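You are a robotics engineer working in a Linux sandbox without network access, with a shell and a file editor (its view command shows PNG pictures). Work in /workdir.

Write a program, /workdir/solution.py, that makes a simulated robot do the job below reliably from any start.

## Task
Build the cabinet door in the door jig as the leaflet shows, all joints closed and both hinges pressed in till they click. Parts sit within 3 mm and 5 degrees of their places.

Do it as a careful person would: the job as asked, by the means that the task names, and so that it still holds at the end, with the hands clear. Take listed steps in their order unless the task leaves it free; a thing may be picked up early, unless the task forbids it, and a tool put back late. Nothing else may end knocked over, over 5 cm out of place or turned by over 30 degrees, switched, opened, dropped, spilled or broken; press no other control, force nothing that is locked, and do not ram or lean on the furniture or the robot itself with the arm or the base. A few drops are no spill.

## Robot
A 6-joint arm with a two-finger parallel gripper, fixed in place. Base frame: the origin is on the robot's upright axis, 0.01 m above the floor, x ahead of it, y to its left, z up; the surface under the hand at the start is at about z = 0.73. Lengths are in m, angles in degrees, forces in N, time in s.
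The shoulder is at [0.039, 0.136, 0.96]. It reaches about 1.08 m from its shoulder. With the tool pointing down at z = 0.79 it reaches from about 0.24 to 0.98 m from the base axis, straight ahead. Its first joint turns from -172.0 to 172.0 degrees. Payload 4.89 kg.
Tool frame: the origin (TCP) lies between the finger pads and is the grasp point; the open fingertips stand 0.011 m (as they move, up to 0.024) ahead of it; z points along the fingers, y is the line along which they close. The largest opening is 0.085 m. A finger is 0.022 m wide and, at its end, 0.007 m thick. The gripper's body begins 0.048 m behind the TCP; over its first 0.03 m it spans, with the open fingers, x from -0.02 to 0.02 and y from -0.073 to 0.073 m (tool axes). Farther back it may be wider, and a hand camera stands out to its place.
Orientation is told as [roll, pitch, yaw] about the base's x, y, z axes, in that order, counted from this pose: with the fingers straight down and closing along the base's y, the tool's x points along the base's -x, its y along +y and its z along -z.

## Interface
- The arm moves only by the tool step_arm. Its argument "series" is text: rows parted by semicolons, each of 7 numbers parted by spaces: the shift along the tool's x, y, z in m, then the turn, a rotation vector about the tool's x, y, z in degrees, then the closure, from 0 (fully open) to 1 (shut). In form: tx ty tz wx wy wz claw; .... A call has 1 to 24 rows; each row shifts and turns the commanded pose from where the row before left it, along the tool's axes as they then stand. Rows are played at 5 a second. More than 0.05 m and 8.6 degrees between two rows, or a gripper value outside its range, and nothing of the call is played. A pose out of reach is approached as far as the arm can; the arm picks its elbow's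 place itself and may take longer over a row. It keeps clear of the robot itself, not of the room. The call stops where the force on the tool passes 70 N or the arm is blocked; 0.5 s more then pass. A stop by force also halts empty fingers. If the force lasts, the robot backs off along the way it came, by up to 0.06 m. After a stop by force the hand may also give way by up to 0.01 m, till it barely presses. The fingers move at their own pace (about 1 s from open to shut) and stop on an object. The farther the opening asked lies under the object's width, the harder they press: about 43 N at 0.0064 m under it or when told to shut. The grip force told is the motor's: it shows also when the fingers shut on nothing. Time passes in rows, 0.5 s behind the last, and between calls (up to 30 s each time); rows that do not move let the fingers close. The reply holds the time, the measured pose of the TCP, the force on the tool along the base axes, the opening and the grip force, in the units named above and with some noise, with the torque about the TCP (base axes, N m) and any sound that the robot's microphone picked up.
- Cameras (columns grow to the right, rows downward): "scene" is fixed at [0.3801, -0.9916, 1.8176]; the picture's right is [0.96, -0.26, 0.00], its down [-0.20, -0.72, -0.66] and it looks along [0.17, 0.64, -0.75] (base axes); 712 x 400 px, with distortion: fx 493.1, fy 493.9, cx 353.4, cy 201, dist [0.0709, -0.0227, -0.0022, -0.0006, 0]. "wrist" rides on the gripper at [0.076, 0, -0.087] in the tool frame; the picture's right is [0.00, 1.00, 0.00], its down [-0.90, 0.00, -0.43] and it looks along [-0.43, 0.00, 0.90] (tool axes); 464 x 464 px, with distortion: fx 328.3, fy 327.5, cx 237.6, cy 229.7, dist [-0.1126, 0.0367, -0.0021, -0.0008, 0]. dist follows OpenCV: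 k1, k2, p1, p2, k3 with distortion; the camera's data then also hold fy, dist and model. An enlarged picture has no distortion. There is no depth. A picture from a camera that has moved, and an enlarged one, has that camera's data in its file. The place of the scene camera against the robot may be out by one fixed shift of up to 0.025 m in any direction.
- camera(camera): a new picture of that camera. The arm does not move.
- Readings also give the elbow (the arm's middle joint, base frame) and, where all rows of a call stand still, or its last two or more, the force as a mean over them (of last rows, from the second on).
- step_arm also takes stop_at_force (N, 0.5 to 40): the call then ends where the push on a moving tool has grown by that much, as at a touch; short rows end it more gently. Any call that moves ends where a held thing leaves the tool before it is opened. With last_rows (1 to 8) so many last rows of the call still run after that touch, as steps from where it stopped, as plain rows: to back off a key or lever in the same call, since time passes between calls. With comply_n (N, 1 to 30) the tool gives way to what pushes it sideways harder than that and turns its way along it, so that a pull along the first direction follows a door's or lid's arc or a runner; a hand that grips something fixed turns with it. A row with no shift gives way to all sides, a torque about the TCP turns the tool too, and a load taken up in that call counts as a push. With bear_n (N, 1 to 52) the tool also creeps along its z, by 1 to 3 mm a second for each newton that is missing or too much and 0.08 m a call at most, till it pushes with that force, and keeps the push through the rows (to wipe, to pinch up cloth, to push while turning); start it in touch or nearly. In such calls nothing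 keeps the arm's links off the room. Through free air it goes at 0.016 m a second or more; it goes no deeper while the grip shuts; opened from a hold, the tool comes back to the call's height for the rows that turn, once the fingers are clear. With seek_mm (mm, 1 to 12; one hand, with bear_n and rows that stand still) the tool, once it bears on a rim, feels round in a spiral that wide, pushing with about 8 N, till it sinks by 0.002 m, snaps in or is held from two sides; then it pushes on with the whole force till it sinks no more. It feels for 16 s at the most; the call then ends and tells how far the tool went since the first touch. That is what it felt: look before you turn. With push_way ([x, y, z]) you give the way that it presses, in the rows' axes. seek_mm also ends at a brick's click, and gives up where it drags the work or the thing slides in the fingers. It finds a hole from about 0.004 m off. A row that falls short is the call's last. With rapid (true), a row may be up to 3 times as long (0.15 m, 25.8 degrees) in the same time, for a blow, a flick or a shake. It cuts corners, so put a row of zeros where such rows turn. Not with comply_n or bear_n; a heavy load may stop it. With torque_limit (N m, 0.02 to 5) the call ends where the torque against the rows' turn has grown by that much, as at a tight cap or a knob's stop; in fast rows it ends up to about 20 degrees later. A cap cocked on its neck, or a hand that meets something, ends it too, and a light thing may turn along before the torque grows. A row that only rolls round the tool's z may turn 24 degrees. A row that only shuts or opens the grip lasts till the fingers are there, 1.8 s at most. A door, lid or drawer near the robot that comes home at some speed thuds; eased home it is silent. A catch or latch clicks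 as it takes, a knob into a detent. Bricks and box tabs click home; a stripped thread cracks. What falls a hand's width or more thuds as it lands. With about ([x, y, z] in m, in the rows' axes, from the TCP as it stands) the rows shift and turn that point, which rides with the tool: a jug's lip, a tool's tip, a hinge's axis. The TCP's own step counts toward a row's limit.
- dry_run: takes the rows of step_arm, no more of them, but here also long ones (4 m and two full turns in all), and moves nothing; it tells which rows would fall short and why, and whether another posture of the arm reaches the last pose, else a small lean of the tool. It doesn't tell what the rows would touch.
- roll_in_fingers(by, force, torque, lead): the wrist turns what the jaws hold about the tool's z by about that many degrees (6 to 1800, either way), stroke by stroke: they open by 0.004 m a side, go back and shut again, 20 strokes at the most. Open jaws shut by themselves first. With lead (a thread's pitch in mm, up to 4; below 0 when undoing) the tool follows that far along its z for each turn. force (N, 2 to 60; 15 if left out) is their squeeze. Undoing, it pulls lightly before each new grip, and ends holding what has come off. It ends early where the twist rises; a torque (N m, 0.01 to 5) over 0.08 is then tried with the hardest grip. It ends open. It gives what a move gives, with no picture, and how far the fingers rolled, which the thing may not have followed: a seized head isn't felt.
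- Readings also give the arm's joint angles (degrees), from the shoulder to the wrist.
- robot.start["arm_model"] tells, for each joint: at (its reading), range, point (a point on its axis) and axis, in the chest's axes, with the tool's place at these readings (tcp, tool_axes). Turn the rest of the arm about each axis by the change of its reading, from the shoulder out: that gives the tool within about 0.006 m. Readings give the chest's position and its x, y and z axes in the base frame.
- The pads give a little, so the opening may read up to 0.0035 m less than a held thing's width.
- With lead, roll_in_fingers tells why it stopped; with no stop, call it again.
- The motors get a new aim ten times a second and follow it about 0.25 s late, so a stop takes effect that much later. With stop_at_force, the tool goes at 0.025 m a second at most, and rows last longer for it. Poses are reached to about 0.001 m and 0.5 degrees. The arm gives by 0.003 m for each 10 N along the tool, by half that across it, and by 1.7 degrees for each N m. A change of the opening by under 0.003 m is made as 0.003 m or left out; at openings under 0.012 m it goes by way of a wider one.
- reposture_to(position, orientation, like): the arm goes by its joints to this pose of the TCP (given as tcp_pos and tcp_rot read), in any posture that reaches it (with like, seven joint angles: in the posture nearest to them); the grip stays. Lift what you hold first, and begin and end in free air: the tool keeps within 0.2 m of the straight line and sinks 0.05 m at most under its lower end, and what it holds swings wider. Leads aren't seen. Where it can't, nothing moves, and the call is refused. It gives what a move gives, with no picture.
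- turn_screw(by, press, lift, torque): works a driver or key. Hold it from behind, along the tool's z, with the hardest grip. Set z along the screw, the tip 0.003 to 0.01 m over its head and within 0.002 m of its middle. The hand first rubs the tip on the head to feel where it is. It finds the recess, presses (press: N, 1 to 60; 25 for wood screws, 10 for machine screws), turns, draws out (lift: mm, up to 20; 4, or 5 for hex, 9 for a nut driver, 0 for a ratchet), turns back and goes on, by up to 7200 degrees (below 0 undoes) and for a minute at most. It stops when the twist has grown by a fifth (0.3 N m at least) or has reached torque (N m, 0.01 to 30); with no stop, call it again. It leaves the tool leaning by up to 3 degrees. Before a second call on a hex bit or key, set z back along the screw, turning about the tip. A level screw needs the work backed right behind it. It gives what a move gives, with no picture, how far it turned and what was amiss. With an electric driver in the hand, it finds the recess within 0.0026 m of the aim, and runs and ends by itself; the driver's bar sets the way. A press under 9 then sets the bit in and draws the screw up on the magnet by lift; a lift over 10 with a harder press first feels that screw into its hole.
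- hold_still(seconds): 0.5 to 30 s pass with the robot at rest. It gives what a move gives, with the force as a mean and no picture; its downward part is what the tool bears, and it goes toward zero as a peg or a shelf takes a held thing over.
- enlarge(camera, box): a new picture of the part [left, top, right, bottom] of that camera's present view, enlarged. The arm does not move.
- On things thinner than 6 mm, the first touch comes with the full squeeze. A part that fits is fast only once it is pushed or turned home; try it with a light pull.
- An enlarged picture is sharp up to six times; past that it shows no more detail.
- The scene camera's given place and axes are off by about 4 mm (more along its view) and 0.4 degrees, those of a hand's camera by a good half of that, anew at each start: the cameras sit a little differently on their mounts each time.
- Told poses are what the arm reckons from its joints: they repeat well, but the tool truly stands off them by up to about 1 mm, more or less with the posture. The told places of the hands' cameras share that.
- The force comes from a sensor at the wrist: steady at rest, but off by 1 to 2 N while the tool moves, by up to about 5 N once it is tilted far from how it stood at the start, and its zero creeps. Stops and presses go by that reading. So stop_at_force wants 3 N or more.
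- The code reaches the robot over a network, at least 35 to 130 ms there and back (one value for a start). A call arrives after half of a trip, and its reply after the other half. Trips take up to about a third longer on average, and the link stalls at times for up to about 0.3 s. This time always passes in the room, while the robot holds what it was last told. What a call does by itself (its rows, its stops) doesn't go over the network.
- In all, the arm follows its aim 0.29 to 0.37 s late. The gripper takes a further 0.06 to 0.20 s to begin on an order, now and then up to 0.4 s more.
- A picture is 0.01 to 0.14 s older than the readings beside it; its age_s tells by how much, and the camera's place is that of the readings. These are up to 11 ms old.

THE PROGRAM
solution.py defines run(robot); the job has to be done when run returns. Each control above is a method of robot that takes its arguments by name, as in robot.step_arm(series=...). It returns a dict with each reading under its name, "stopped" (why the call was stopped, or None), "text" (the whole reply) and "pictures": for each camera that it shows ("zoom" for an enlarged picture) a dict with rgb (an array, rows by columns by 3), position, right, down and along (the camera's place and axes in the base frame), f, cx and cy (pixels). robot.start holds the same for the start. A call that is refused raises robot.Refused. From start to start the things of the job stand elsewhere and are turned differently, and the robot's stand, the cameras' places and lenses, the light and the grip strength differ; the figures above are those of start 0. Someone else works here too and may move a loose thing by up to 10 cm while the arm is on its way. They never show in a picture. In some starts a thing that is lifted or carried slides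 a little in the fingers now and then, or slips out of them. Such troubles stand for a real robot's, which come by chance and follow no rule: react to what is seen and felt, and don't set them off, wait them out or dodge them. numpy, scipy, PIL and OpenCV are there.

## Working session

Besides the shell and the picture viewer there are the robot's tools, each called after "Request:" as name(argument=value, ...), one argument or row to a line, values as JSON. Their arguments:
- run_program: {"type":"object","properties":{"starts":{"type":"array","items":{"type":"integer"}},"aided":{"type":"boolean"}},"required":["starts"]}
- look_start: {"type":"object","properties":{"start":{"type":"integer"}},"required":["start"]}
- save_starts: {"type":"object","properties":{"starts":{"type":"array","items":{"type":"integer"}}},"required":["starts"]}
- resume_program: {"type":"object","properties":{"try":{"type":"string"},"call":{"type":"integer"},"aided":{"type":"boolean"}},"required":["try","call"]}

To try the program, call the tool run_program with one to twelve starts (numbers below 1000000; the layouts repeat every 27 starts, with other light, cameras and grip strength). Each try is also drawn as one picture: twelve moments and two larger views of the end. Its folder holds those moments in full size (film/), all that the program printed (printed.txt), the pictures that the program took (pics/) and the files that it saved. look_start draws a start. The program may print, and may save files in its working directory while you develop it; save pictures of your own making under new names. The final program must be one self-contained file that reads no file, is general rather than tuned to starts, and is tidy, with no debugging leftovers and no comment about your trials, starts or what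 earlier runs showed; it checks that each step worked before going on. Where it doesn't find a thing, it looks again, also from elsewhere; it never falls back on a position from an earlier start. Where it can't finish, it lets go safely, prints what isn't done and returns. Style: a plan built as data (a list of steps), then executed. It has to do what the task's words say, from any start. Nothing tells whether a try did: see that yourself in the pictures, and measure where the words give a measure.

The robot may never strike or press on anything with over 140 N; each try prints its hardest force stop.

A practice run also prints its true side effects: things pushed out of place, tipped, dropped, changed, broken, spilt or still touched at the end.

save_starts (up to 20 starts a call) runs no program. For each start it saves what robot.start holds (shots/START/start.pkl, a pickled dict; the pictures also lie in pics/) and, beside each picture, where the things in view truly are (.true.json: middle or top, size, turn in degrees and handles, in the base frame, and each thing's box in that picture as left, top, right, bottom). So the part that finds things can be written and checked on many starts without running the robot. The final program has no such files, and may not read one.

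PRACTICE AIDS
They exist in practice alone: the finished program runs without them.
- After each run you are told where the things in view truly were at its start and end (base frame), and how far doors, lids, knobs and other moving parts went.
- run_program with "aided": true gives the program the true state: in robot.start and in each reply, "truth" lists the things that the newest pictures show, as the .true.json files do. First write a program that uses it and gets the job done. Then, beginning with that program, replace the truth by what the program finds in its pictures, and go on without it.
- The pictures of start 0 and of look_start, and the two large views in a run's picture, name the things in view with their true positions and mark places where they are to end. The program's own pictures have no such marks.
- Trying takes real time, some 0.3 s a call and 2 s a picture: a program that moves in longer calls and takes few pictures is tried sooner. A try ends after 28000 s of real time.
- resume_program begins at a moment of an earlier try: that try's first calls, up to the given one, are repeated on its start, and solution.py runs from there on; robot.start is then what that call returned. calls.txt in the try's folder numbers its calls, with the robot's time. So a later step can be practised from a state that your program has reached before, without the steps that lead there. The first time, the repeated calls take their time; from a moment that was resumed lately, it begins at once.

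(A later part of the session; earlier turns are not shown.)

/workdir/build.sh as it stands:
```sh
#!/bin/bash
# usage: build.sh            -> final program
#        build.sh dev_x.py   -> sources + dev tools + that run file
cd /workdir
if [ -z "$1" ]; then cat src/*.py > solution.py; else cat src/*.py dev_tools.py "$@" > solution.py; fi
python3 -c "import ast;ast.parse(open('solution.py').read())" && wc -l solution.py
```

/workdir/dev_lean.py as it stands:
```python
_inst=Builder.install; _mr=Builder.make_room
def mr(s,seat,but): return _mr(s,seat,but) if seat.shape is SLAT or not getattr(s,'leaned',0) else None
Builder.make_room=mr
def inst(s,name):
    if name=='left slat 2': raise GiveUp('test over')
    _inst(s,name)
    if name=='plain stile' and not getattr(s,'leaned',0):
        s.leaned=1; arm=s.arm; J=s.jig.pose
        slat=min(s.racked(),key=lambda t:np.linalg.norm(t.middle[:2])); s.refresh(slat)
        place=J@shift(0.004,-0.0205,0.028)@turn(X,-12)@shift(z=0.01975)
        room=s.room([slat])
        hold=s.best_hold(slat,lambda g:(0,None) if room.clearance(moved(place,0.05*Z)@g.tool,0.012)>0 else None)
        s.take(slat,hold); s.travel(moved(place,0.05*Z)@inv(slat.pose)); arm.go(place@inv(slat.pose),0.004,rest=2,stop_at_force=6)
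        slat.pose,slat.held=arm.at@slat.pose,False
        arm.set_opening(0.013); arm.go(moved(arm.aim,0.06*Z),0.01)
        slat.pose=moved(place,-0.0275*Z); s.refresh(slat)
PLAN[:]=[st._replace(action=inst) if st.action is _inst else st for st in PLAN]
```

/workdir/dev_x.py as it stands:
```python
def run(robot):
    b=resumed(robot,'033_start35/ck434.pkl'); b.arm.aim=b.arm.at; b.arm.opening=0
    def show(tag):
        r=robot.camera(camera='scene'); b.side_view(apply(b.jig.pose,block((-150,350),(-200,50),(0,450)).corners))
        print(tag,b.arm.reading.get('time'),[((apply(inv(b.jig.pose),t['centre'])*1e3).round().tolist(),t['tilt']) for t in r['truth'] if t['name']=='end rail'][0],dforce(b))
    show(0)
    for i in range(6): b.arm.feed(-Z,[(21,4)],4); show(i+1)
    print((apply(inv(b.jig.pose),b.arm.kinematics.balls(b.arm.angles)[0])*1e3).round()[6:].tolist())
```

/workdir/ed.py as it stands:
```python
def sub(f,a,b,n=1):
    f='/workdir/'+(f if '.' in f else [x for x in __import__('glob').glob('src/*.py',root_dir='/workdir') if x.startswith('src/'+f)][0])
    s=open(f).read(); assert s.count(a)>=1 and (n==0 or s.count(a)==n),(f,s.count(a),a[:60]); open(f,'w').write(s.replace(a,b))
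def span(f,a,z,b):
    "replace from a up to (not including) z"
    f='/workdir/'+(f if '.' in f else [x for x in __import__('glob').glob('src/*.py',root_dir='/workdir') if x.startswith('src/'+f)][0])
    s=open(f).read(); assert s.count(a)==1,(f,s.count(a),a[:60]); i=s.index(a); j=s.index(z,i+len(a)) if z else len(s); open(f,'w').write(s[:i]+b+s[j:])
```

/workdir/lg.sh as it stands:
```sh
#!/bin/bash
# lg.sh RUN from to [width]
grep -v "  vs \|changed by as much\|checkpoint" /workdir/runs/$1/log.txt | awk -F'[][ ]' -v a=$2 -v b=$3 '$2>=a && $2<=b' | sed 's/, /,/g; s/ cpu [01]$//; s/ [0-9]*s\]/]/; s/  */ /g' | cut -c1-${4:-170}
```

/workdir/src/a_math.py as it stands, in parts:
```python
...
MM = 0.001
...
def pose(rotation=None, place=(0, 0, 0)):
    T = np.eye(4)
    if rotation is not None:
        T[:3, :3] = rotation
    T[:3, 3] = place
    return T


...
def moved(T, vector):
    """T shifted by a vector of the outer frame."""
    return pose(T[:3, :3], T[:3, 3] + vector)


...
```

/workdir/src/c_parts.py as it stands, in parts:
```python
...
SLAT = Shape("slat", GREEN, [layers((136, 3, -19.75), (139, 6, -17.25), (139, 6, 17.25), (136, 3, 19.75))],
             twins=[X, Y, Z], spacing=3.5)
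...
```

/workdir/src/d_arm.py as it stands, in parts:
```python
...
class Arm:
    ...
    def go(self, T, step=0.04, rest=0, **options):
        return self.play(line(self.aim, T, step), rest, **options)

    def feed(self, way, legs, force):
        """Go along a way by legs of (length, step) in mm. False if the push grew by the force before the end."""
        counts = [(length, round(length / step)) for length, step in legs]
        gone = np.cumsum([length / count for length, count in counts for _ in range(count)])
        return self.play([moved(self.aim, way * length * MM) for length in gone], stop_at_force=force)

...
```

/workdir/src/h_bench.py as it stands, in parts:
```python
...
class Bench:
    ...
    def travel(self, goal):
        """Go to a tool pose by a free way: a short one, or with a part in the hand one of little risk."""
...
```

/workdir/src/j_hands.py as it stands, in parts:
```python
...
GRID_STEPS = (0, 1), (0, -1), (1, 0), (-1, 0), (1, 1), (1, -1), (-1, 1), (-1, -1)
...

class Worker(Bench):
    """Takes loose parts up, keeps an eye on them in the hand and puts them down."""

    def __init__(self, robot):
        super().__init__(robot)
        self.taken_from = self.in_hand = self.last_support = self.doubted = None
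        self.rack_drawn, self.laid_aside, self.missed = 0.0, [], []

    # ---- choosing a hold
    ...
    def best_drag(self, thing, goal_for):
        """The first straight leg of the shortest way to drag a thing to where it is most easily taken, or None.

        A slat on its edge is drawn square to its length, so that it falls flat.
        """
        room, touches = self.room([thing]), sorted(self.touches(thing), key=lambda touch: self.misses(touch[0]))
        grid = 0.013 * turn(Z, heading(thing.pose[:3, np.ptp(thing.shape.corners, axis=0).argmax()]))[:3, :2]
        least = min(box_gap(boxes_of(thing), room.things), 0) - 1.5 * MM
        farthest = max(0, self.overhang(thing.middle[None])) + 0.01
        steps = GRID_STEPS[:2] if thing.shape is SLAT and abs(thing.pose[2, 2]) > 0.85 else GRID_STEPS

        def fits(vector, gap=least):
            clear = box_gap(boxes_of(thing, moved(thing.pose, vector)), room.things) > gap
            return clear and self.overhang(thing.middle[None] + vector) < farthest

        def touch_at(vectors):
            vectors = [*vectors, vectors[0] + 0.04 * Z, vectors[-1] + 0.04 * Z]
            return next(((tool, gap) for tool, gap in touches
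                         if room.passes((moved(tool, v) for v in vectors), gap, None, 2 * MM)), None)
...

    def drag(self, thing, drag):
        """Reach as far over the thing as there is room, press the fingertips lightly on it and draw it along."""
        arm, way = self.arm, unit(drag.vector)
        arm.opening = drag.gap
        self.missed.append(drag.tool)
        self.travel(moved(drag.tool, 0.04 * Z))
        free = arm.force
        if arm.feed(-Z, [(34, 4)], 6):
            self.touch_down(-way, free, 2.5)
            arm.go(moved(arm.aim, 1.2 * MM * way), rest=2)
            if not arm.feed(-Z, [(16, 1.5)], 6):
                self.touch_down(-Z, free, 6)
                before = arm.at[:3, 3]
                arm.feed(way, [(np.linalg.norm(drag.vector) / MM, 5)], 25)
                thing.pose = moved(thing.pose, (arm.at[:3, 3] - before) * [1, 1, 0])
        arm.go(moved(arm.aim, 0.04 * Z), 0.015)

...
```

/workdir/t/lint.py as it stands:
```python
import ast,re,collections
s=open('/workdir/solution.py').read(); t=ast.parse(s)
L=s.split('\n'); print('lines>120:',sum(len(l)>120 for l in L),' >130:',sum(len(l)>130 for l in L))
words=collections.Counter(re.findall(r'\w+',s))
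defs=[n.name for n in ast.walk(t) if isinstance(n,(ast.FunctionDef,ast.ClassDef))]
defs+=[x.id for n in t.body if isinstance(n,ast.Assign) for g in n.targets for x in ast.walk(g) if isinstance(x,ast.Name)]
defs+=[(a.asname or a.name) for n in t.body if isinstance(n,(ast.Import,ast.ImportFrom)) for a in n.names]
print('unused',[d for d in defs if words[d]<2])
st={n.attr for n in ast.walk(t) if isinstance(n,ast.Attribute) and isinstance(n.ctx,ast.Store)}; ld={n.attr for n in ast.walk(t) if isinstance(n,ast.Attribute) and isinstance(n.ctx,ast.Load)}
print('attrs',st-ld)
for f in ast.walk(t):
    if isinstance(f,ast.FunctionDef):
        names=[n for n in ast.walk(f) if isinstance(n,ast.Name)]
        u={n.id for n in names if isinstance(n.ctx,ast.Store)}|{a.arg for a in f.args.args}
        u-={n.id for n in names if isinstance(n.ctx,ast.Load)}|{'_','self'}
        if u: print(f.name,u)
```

Request:
resume_program(
  try="055_start1007",
  call=240,
  aided=true,
)

```text
start 1007: the program ran to its end; ended at 2745 s after 745 calls; force stops 0; side effects: none; picture: runs/056_start1007/film.png
truly, at the start (base frame, m): plain stile middle [0.751, -0.147, 0.762], turned -96.0 degrees; end rail middle [0.737, 0.329, 0.746], turned 4.0 degrees; end rail middle [0.912, 0.318, 0.746], turned 26.0 degrees; center rail middle [0.684, 0.077, 0.746], turned 89.0 degrees; door slat middle [0.623, -0.469, 0.767], turned -96.0 degrees; door slat middle [0.659, -0.474, 0.767], turned -96.0 degrees; door slat middle [0.694, -0.479, 0.767], turned -96.0 degrees; door slat middle [0.73, -0.481, 0.767], turned -96.0 degrees; door slat middle [0.766, -0.488, 0.767], turned -96.0 degrees; door slat middle [0.802, -0.488, 0.767], turned -96.0 degrees; door slat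 middle [0.837, -0.495, 0.767], turned -96.0 degrees; door slat middle [0.873, -0.501, 0.767], turned -96.0 degrees; hinge stile middle [0.647, -0.161, 0.746], turned -86.0 degrees; cup hinge middle [0.805, 0.356, 0.747], turned 99.0 degrees; cup hinge middle [0.68, 0.151, 0.747], turned 175.0 degrees; rail block middle [0.839, 0.145, 0.753], turned -96.0 degrees
truly, at the end (base frame, m): plain stile middle [0.856, -0.159, 0.774], turned -96.0 degrees; end rail middle [0.836, -0.328, 0.871], turned 83.0 degrees; end rail middle [0.874, 0.01, 0.871], turned -97.0 degrees; center rail middle [0.856, -0.159, 0.871], turned -96.0 degrees; door slat middle [0.838, -0.162, 0.768], turned -96.0 degrees; door slat middle [0.659, -0.474, 0.767], turned -96.0 degrees; door slat middle [0.694, -0.479, 0.767], turned -96.0 degrees; door slat middle [0.73, -0.481, 0.767], turned -96.0 degrees; door slat middle [0.766, -0.488, 0.767], turned -96.0 degrees; hinge stile middle [0.647, -0.161, 0.746], turned -86.0 degrees; cup hinge middle [0.805, 0.356, 0.747], turned 99.0 degrees; cup hinge middle [0.68, 0.151, 0.747], turned 175.0 degrees; rail block middle [0.839, 0.145, 0.753], turned -96.0 degrees; slat block middle [0.748, -0.484, 0.748], turned -96.0 degrees; door leaflet middle [1.175, -0.075, 0.87], turned -96.0 degrees
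[282] fit the left slat 1: the slat is not where it was
[319] fit the left slat 1: the slat is not where it was
[356] fit the left slat 1: the slat is not where it was
[393] fit the left slat 1: the slat is not where it was
[430] fit the left slat 1: the slat is not where it was
[467] fit the left slat 1: the slat is not where it was
[504] fit the left slat 1: the slat is not where it was
[541] fit the left slat 1: the slat is not where it was
[578] fit the left slat 1: the slat is not where it was
[615] fit the left slat 1: the slat is not where it was
[652] fit the left slat 1: the slat is not where it was
[689] fit the left slat 1: the slat is not where it was
[726] fit the left slat 1: the slat is not where it was
[763] fit the left slat 1: the slat is not where it was
[800] fit the left slat 1: the slat is not where it was
[837] fit the left slat 1: the slat is not where it was
[874] fit the left slat 1: the slat is not where it was
[911] fit the left slat 1: the slat is not where it was
[948] fit the left slat 1: the slat is not where it was
[985] fit the left slat 1: the slat is not where it was
[985] Not done: fit the left slat 1; fit the left slat 2; fit the left slat 3; fit the left slat 4; fit the right slat 1; fit the right slat 2; fit the right slat 3; fit the right slat 4; fit the hinge stile; fit the right hinge; fit the left hinge; check the door; take the hand away
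```

```bash
cd /workdir; ./lg.sh 056_start1007 240 350 170 | grep -v "true \|find_missing" | head -40; sed -n 1,60p src/g_room.py
```

```text
[240] STEP fit the left slat 1 t=396
[240] next_move slat ('[820.4,-159.7,810.1] [8.61,144.78,-2.71]',0.045,array([-0.065, 0.008, 0. ])) cpu 19
[246] refresh slat [832.4,-160.6,772.1] [-3.45,3.69,-96.67] [-1.6,0.4,3.1]
[246] next_move slat ('[819.7,-159.1,811.4] [8.5,144.79,-2.68]',0.045,array([-0.065, 0.008, 0. ])) cpu 19
[248] feed True [819.8,-159.5,817.6] [8.22,144.8,-2.59] F [ 1.3 -0.2 -1.5] T [0.01 0.05 0.03]
[252] touch_down tip 58.3 F [ 1. 0. -1.9]
[254] feed True [823.0,-159.6,801.5] [8.22,144.8,-2.59] F [ 1.2 -0.5 -0.9] T [0.03 0.07 0.04]
[255] next_move slat ('[816.4,-186.7,811.5] [8.5,144.79,-2.68]',0.045,array([-0.065, 0.008, 0. ])) cpu 20
[262] refresh slat [837.6,-161.6,770.3] [-9.85,11.33,-95.87] [-0.4,0.4,2.3]
[262] next_move slat ('[822.4,-159.9,807.5] [8.79,157.78,-1.71]',0.045,array([-0.09, 0.01, 0. ])) cpu 20
[264] feed True [822.2,-159.6,813.2] [8.68,157.79,-1.69] F [ 0.7 -0.6 -1.2] T [0.06 0.06 0.05]
[268] touch_down tip 53.5 F [ 0.8 -0.6 -1.2]
[270] feed False [825.7,-160.4,804.7] [8.68,157.79,-1.69] F [ 0.7 -0.9 -0.3] T [0.09 0.1 0.05]
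[273] touch_down tip 45.2 F [ 0.8 -0.4 6.5]
[274] feed True [735.1,-150.1,801.7] [8.66,157.78,-1.55] F [ 1.7 -0.9 -1.7] T [0.12 0.15 0.06]
[275] next_move slat seat=True cost 0.5 grip [0.0,0.0,28.0] [0.0,180.0,0.0] open 24 rock 0 cpu 6
[282] PRINT fit the left slat 1: the slat is not where it was
[293] next_move slat ('[821.8,-159.3,806.9] [8.91,157.77,-1.73]',0.045,array([-0.078, 0.009, 0. ])) cpu 19
[299] refresh slat [837.7,-161.2,770.1] [11.23,9.56,83.18] [-0.3,0.8,2.1]
[299] next_move slat ('[822.4,-159.5,807.4] [8.88,157.78,-1.73]',0.045,array([-0.09, 0.01, 0. ])) cpu 19
[301] feed True [822.0,-159.2,814.4] [8.83,157.48,-1.87] F [ 0.9 -0.5 -1.6] T [0.06 0.04 0.05]
[305] touch_down tip 54.2 F [ 0.3 -0.8 -1.5]
[307] feed False [825.6,-160.2,804.5] [8.8,157.38,-1.74] F [ 0.6 -0.1 0.1] T [0.07 0.04 0.07]
[310] touch_down tip 45.0 F [ 0.5 -0.2 6.4]
[311] feed True [734.7,-149.4,800.9] [8.83,157.38,-1.88] F [ 1.3 -1. -1.4] T [0.13 0.11 0.06]
[312] next_move slat seat=True cost 0.5 grip [0.0,0.0,28.0] [0.0,180.0,0.0] open 24 rock 0 cpu 7
[319] PRINT fit the left slat 1: the slat is not where it was
[330] next_move slat ('[821.6,-159.4,806.9] [8.87,157.78,-1.72]',0.045,array([-0.078, 0.009, 0. ])) cpu 20
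[336] refresh slat [837.6,-161.2,770.2] [-10.09,11.81,-95.89] [-0.4,0.8,2.2]
[336] next_move slat ('[822.3,-159.5,807.4] [8.87,157.78,-1.72]',0.045,array([-0.09, 0.01, 0. ])) cpu 20
[338] feed True [821.5,-159.1,813.5] [8.83,157.46,-1.21] F [ 1.2 -1.2 -1. ] T [0.14 0.14 0.09]
[342] touch_down tip 53.9 F [ 0.4 -1. -1.6]
[344] feed False [825.4,-159.9,804.4] [8.74,157.37,-1.47] F [ 0.5 -0.6 -0.5] T [0.06 0.03 0.07]
[347] touch_down tip 44.9 F [-0.6 0. 6.4]
[348] feed True [735.1,-149.2,801.0] [8.7,157.59,-1.84] F [ 1.7 -0.4 -1.8] T [0.04 0.16 0.04]
[349] next_move slat seat=True cost 0.5 grip [0.0,0.0,28.0] [0.0,180.0,0.0] open 24 rock 0 cpu 7
# ---------------------------------------------------------------- keeping clear

Boxes = namedtuple("Boxes", "middles axes halves")
BENCH = block((300, 2300), 4000, (-1000, 0))
ROBOT_STAND = block((-220, 120), 480, (-220, -141))
# Straight moves (up, toward the base) with which a way may begin or end.
LEADS = ((0.03, 0), (0.07, 0), (0.15, 0), (0.05, 0.1), (0.15, 0.12), (0.25, 0), (0.25, 0.08), (0.33, 0.05), (0.3, 0.2),
         (0.1, 0.22), (0.01, -0.08), (-0.08, 0), (-0.12, 0), (-0.15, 0.02), (-0.12, 0.08), (-0.13, 0.13))


def boxes(*placed):
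    """The boxes round the solids of each (solids, pose)."""
    rows = [(apply(T, solid.middle), T[:3, :3], solid.half) for solids, T in placed for solid in solids]
    return Boxes(*map(np.array, zip(*rows)))


def carried(group, T):
    return Boxes(apply(T, group.middles), T[:3, :3] @ group.axes, group.halves)


def boxes_of(thing, place=None):
    return boxes((thing.shape.solids, thing.pose if place is None else place))


@functools.lru_cache(maxsize=None)
def hand_boxes(gap_mm):
    return boxes((hand_solids(gap_mm), np.eye(4)))


def ball_gaps(middles, radii, group):
    """The distance from each ball to each box."""
    local = np.einsum("abi,bij->abj", middles[:, None] - group.middles, group.axes)
    return np.linalg.norm(np.maximum(np.abs(local) - group.halves, 0), axis=2) - radii[:, None]


def box_gap(first, second, enough=0.05):
    """The least distance between two groups of boxes, up to enough; below zero where they overlap."""
    i, j = np.nonzero(ball_gaps(first.middles, np.linalg.norm(first.halves, axis=1), second) < enough)
    if not len(i):
        return enough
    A, B = first.axes[i].transpose(0, 2, 1), second.axes[j].transpose(0, 2, 1)
    axes = unit(np.concatenate([A, B, np.cross(A[:, :, None], B[:, None]).reshape(-1, 9, 3) + 1e-9], axis=1))
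    gaps = np.abs(axes @ (first.middles[i] - second.middles[j])[..., None])
    gaps -= np.abs(axes @ first.axes[i]) @ first.halves[i, :, None]
    gaps -= np.abs(axes @ second.axes[j]) @ second.halves[j, :, None]
    return min(enough, gaps.max(1).min())


class Room:
    """Tells how far the arm, with what it holds, keeps from its own stand, the bench and the things on that."""

    def __init__(self, kinematics, level, things):
        self.kinematics = kinematics
        self.things = boxes(*[(thing.shape.solids, thing.pose) for thing in things]) if things else None
        fixed = boxes(([BENCH], shift(z=level)), ([ROBOT_STAND], shift(*kinematics.shoulder)))
        self.all = Boxes(*map(np.concatenate, zip(fixed, self.things))) if things else fixed

    def clearance(self, tool, gap, load=None):
        """Below zero where the pose is out of reach or touches. The load is boxes in the tool frame."""
        q = self.kinematics.angles(tool)
```

```bash
cd /workdir && cat > /tmp/e.py <<'EOF'
from ed import *
sub('j','''        steps = GRID_STEPS[:2] if thing.shape is SLAT and abs(thing.pose[2, 2]) > 0.85 else GRID_STEPS
''','''        steps = GRID_STEPS[:2] if slat_on_edge(thing) else GRID_STEPS
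''')
sub('j','''class Worker(Bench):''','''def slat_on_edge(thing):
    return thing.shape is SLAT and abs(thing.pose[2, 2]) > 0.85


class Worker(Bench):''')
sub('j','''    def drag(self, thing, drag):''','''    def push_upright(self, way):
        """From above a leaning slat, push in its foot against this way; on a slanting top the fingertips skid."""
        arm, above = self.arm, self.arm.aim
        arm.go(moved(above, 0.014 * way))
        if arm.feed(-Z, [(64, 4)], 6):
            arm.feed(-way, [(20, 1.5)], 4)
            arm.go(moved(arm.aim, 8 * MM * way), rest=1)
        arm.go(above, 0.015, rest=2)

    def drag(self, thing, drag):''')
sub('j','''        self.travel(moved(drag.tool, 0.04 * Z))
        free = arm.force
''','''        self.travel(moved(drag.tool, 0.04 * Z))
        if slat_on_edge(thing) and thing.pose[2, 2] * thing.pose[:3, 2] @ way < -0.07:
            self.push_upright(way)
        free = arm.force
''')
EOF
PYTHONPATH=. python3 /tmp/e.py; echo "TRIES=4" > dev_few.py; ./build.sh dev_run.py dev_few.py
```

```text
2612 solution.py
```

Request:
resume_program(
  try="055_start1007",
  call=240,
  aided=true,
)

```text
start 1007: the program ran to its end; ended at 804 s after 157 calls; force stops 0; side effects: none; picture: runs/057_start1007/film.png
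truly, at the start (base frame, m): plain stile middle [0.751, -0.147, 0.762], turned -96.0 degrees; end rail middle [0.737, 0.329, 0.746], turned 4.0 degrees; end rail middle [0.912, 0.318, 0.746], turned 26.0 degrees; center rail middle [0.684, 0.077, 0.746], turned 89.0 degrees; door slat middle [0.623, -0.469, 0.767], turned -96.0 degrees; door slat middle [0.659, -0.474, 0.767], turned -96.0 degrees; door slat middle [0.694, -0.479, 0.767], turned -96.0 degrees; door slat middle [0.73, -0.481, 0.767], turned -96.0 degrees; door slat middle [0.766, -0.488, 0.767], turned -96.0 degrees; door slat middle [0.802, -0.488, 0.767], turned -96.0 degrees; door slat middle [0.837, -0.495, 0.767], turned -96.0 degrees; door slat middle [0.873, -0.501, 0.767], turned -96.0 degrees; hinge stile middle [0.647, -0.161, 0.746], turned -86.0 degrees; cup hinge middle [0.805, 0.356, 0.747], turned 99.0 degrees; cup hinge middle [0.68, 0.151, 0.747], turned 175.0 degrees; rail block middle [0.839, 0.145, 0.753], turned -96.0 degrees
truly, at the end (base frame, m): plain stile middle [0.856, -0.159, 0.774], turned -96.0 degrees; end rail middle [0.836, -0.328, 0.871], turned 83.0 degrees; end rail middle [0.875, 0.01, 0.871], turned -96.0 degrees; center rail middle [0.856, -0.158, 0.871], turned -97.0 degrees; door slat middle [0.797, -0.158, 0.747], turned -96.0 degrees; door slat middle [0.6, -0.467, 0.767], turned -96.0 degrees; door slat middle [0.636, -0.473, 0.767], turned -96.0 degrees; door slat middle [0.672, -0.475, 0.767], turned -96.0 degrees; door slat middle [0.708, -0.481, 0.767], turned -96.0 degrees; door slat middle [0.744, -0.481, 0.767], turned -96.0 degrees; door slat middle [0.78, -0.488, 0.767], turned -96.0 degrees; door slat middle [0.865, -0.077, 0.811],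 turned -96.0 degrees; hinge stile middle [0.647, -0.161, 0.746], turned -86.0 degrees; cup hinge middle [0.805, 0.356, 0.747], turned 99.0 degrees; cup hinge middle [0.68, 0.151, 0.747], turned 175.0 degrees; rail block middle [0.839, 0.145, 0.753], turned -96.0 degrees
[287] fit the left slat 1: the slat is not where it was
[325] fit the left slat 1: the slat is not where it was
[397] The door is built.
```

```bash
cd /workdir; ./lg.sh 057_start1007 240 450 150 | grep -v "true \|find_missing" | head -60
```

```text
[240] STEP fit the left slat 1 t=396
[240] next_move slat ('[820.4,-159.7,810.1] [8.61,144.78,-2.71]',0.045,array([-0.065, 0.008, 0. ])) cpu 18
[246] refresh slat [832.7,-160.7,770.3] [-1.04,0.99,-96.92] [-1.3,0.3,1.3]
[246] next_move slat ('[820.0,-159.2,810.3] [8.76,144.77,-2.76]',0.045,array([-0.065, 0.008, 0. ])) cpu 18
[248] feed True [820.0,-159.4,816.0] [8.46,144.7,-3.02] F [ 1.6 -0.1 -1.6] T [0. 0.07 0.01]
[252] touch_down tip 56.3 F [ 0.9 0.1 -1.8]
[254] feed True [823.0,-159.9,801.5] [8.5,144.59,-2.81] F [ 0.9 -0.4 1.6] T [ 0.1 -0.02 0.04]
[255] next_move slat ('[816.6,-186.8,810.3] [8.76,144.77,-2.76]',0.045,array([-0.065, 0.008, 0. ])) cpu 17
[262] refresh slat [837.2,-161.7,770.2] [-9.95,11.42,-95.95] [-0.8,0.3,2.2]
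[262] next_move slat ('[821.9,-160.0,807.4] [8.9,157.77,-1.73]',0.045,array([-0.09, 0.01, 0. ])) cpu 18
[265] feed True [807.6,-158.9,783.2] [8.98,158.07,-1.72] F [ 0.9 -0.6 -1.1] T [0.07 0.06 0.05]
[266] feed False [821.2,-160.0,783.1] [8.98,158.17,-1.71] F [ 0. -1.2 -1.8] T [0.1 0.03 0.04]
[269] feed True [821.8,-160.6,813.7] [8.96,157.87,-1.73] F [ 1. -0.8 -1. ] T [0.11 0.09 0.05]
[273] touch_down tip 54.3 F [ 0.4 -0.8 -1.2]
[275] feed False [825.8,-160.3,804.8] [8.96,157.87,-1.73] F [ 0.7 -0.7 0.1] T [0.12 0.04 0.07]
[278] touch_down tip 45.4 F [ 0.3 -0.3 6.9]
[279] feed True [734.8,-150.2,800.9] [8.83,157.88,-1.71] F [ 1.3 -1.1 -1.5] T [0.14 0.11 0.08]
[280] next_move slat seat=True cost 0.5 grip [0.0,0.0,28.0] [0.0,180.0,0.0] open 24 rock 0 cpu 6
[287] PRINT fit the left slat 1: the slat is not where it was
[298] next_move slat ('[813.5,-158.7,781.9] [8.69,157.79,-1.69]',0.045,array([-0.052, 0.006, 0. ])) cpu 19
[304] refresh slat [822.0,-159.4,752.9] [-71.97,-64.14,64.78] [-1.0,0.6,0.9]
[304] next_move slat ('[813.7,-158.4,780.9] [8.91,157.77,-1.73]',0.045,array([-0.052, 0.006, 0. ])) cpu 20
[307] feed True [813.3,-158.4,786.7] [8.79,157.78,-1.58] F [ 0.7 -0.6 -1.5] T [0.09 0.05 0.05]
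[311] touch_down tip 27.2 F [ 0.4 -0.7 -1.3]
[313] feed False [817.4,-158.9,778.5] [8.79,157.78,-1.58] F [ 1.3 -0.5 -1. ] T [0.06 0.07 0.05]
[316] touch_down tip 19.1 F [0.1 0.2 6.7]
[317] feed True [765.9,-153.2,774.8] [8.79,157.78,-1.58] F [ 1.4 -0.4 -1.9] T [0.06 0.11 0.04]
[318] next_move slat seat=True cost 1.3 grip [0.0,-15.2,0.0] [0.0,127.28,127.28] open 58 rock 0 cpu 6
[325] PRINT fit the left slat 1: the slat is not where it was
[336] next_move slat seat=True cost 4.7 grip [10.3,0.0,35.4] [-0.0,-155.0,-0.0] open 24 rock 0 cpu 10
[342] refresh slat [658.4,-473.6,768.2] [-0.26,0.33,-96.42] [-0.6,0.4,1.2]
[348] feed True [599.0,-467.1,796.2] [119.88,-134.08,-0.01] F [ 1.8 -0.7 -0.7] T [ 0.08 -0.05 0.06]
[358] next_move slat seat=True cost 0.7 grip [0.0,0.0,28.0] [0.0,180.0,0.0] open 24 rock 0 cpu 4
[364] refresh slat [814.6,-494.0,767.7] [0.19,0.27,-96.33] [-0.4,0.0,0.7]
[364] next_move slat seat=True cost 0.5 grip [0.0,0.0,28.0] [0.0,180.0,0.0] open 24 rock 0 cpu 4
[370] take gap 6.0/6.0
[378] door [0.1,0.4,-0.3] [0.0,0.05,-0.01] side [-0.4 -0.2 0.3] [[0.1,-1.1,0.5],[-0.2,0.2,0.0],[-0.4,0.4,-0.0],[-1.1,0.4,-0.0]]
[378] held slat [0.1,-0.3,-0.5] [-0.27,-0.31,0.32] 0.74/0.78 err [-1.0,0.2,0.3] cpu 2
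[387] door [0.5,-0.0,-0.4] [-0.05,0.06,0.0] side [-0.3 0. 0.1] [[-0.2,0.2,0.1],[-0.3,0.2,0.2],[-0.3,0.5,-0.1],[-0.8,0.6,-0.1]]
[387] held slat [0.2,-0.2,-0.6] [-0.52,-0.44,-0.01] 0.75/0.77 err [-0.5,-0.1,-0.1] 
[387] line_up goal [-0.0,0.4,-0.2] [-0.05,0.06,0.28] at [0.1,0.9,179.1] [-0.27,-0.49,0.06] cpu 2
[389] feed True [864.8,-76.7,886.8] [134.21,119.78,0.99] F [-0.1 -0.6 -1.5] T [0.05 0.02 0.03]
[390] lower True [-82.1,0.8,108.1] [-0.27,-0.49,0.06] [0.6,0.1,-1.5] cpu 2
[397] door [0.4,0.2,-0.4] [0.01,-0.02,-0.0] side [-0.4 -0.1 0.3] [[-0.6,0.1,0.2],[-0.2,0.3,0.1],[-0.5,0.5,0.1],[-1.1,0.3,-0.1]]
[397] joined left slat 1 True home 1.00 else 0.97
[397] inspect left slat 1 None None
[397] PRINT The door is built.
```

```bash
cd /workdir && ./build.sh && python3 t/lint.py; mkdir -p bak/058 && cp src/* bak/058/ && cp solution.py bak/solution_058.py
```

```text
2462 solution.py
lines>120: 0  >130: 0
unused []
attrs set()
```

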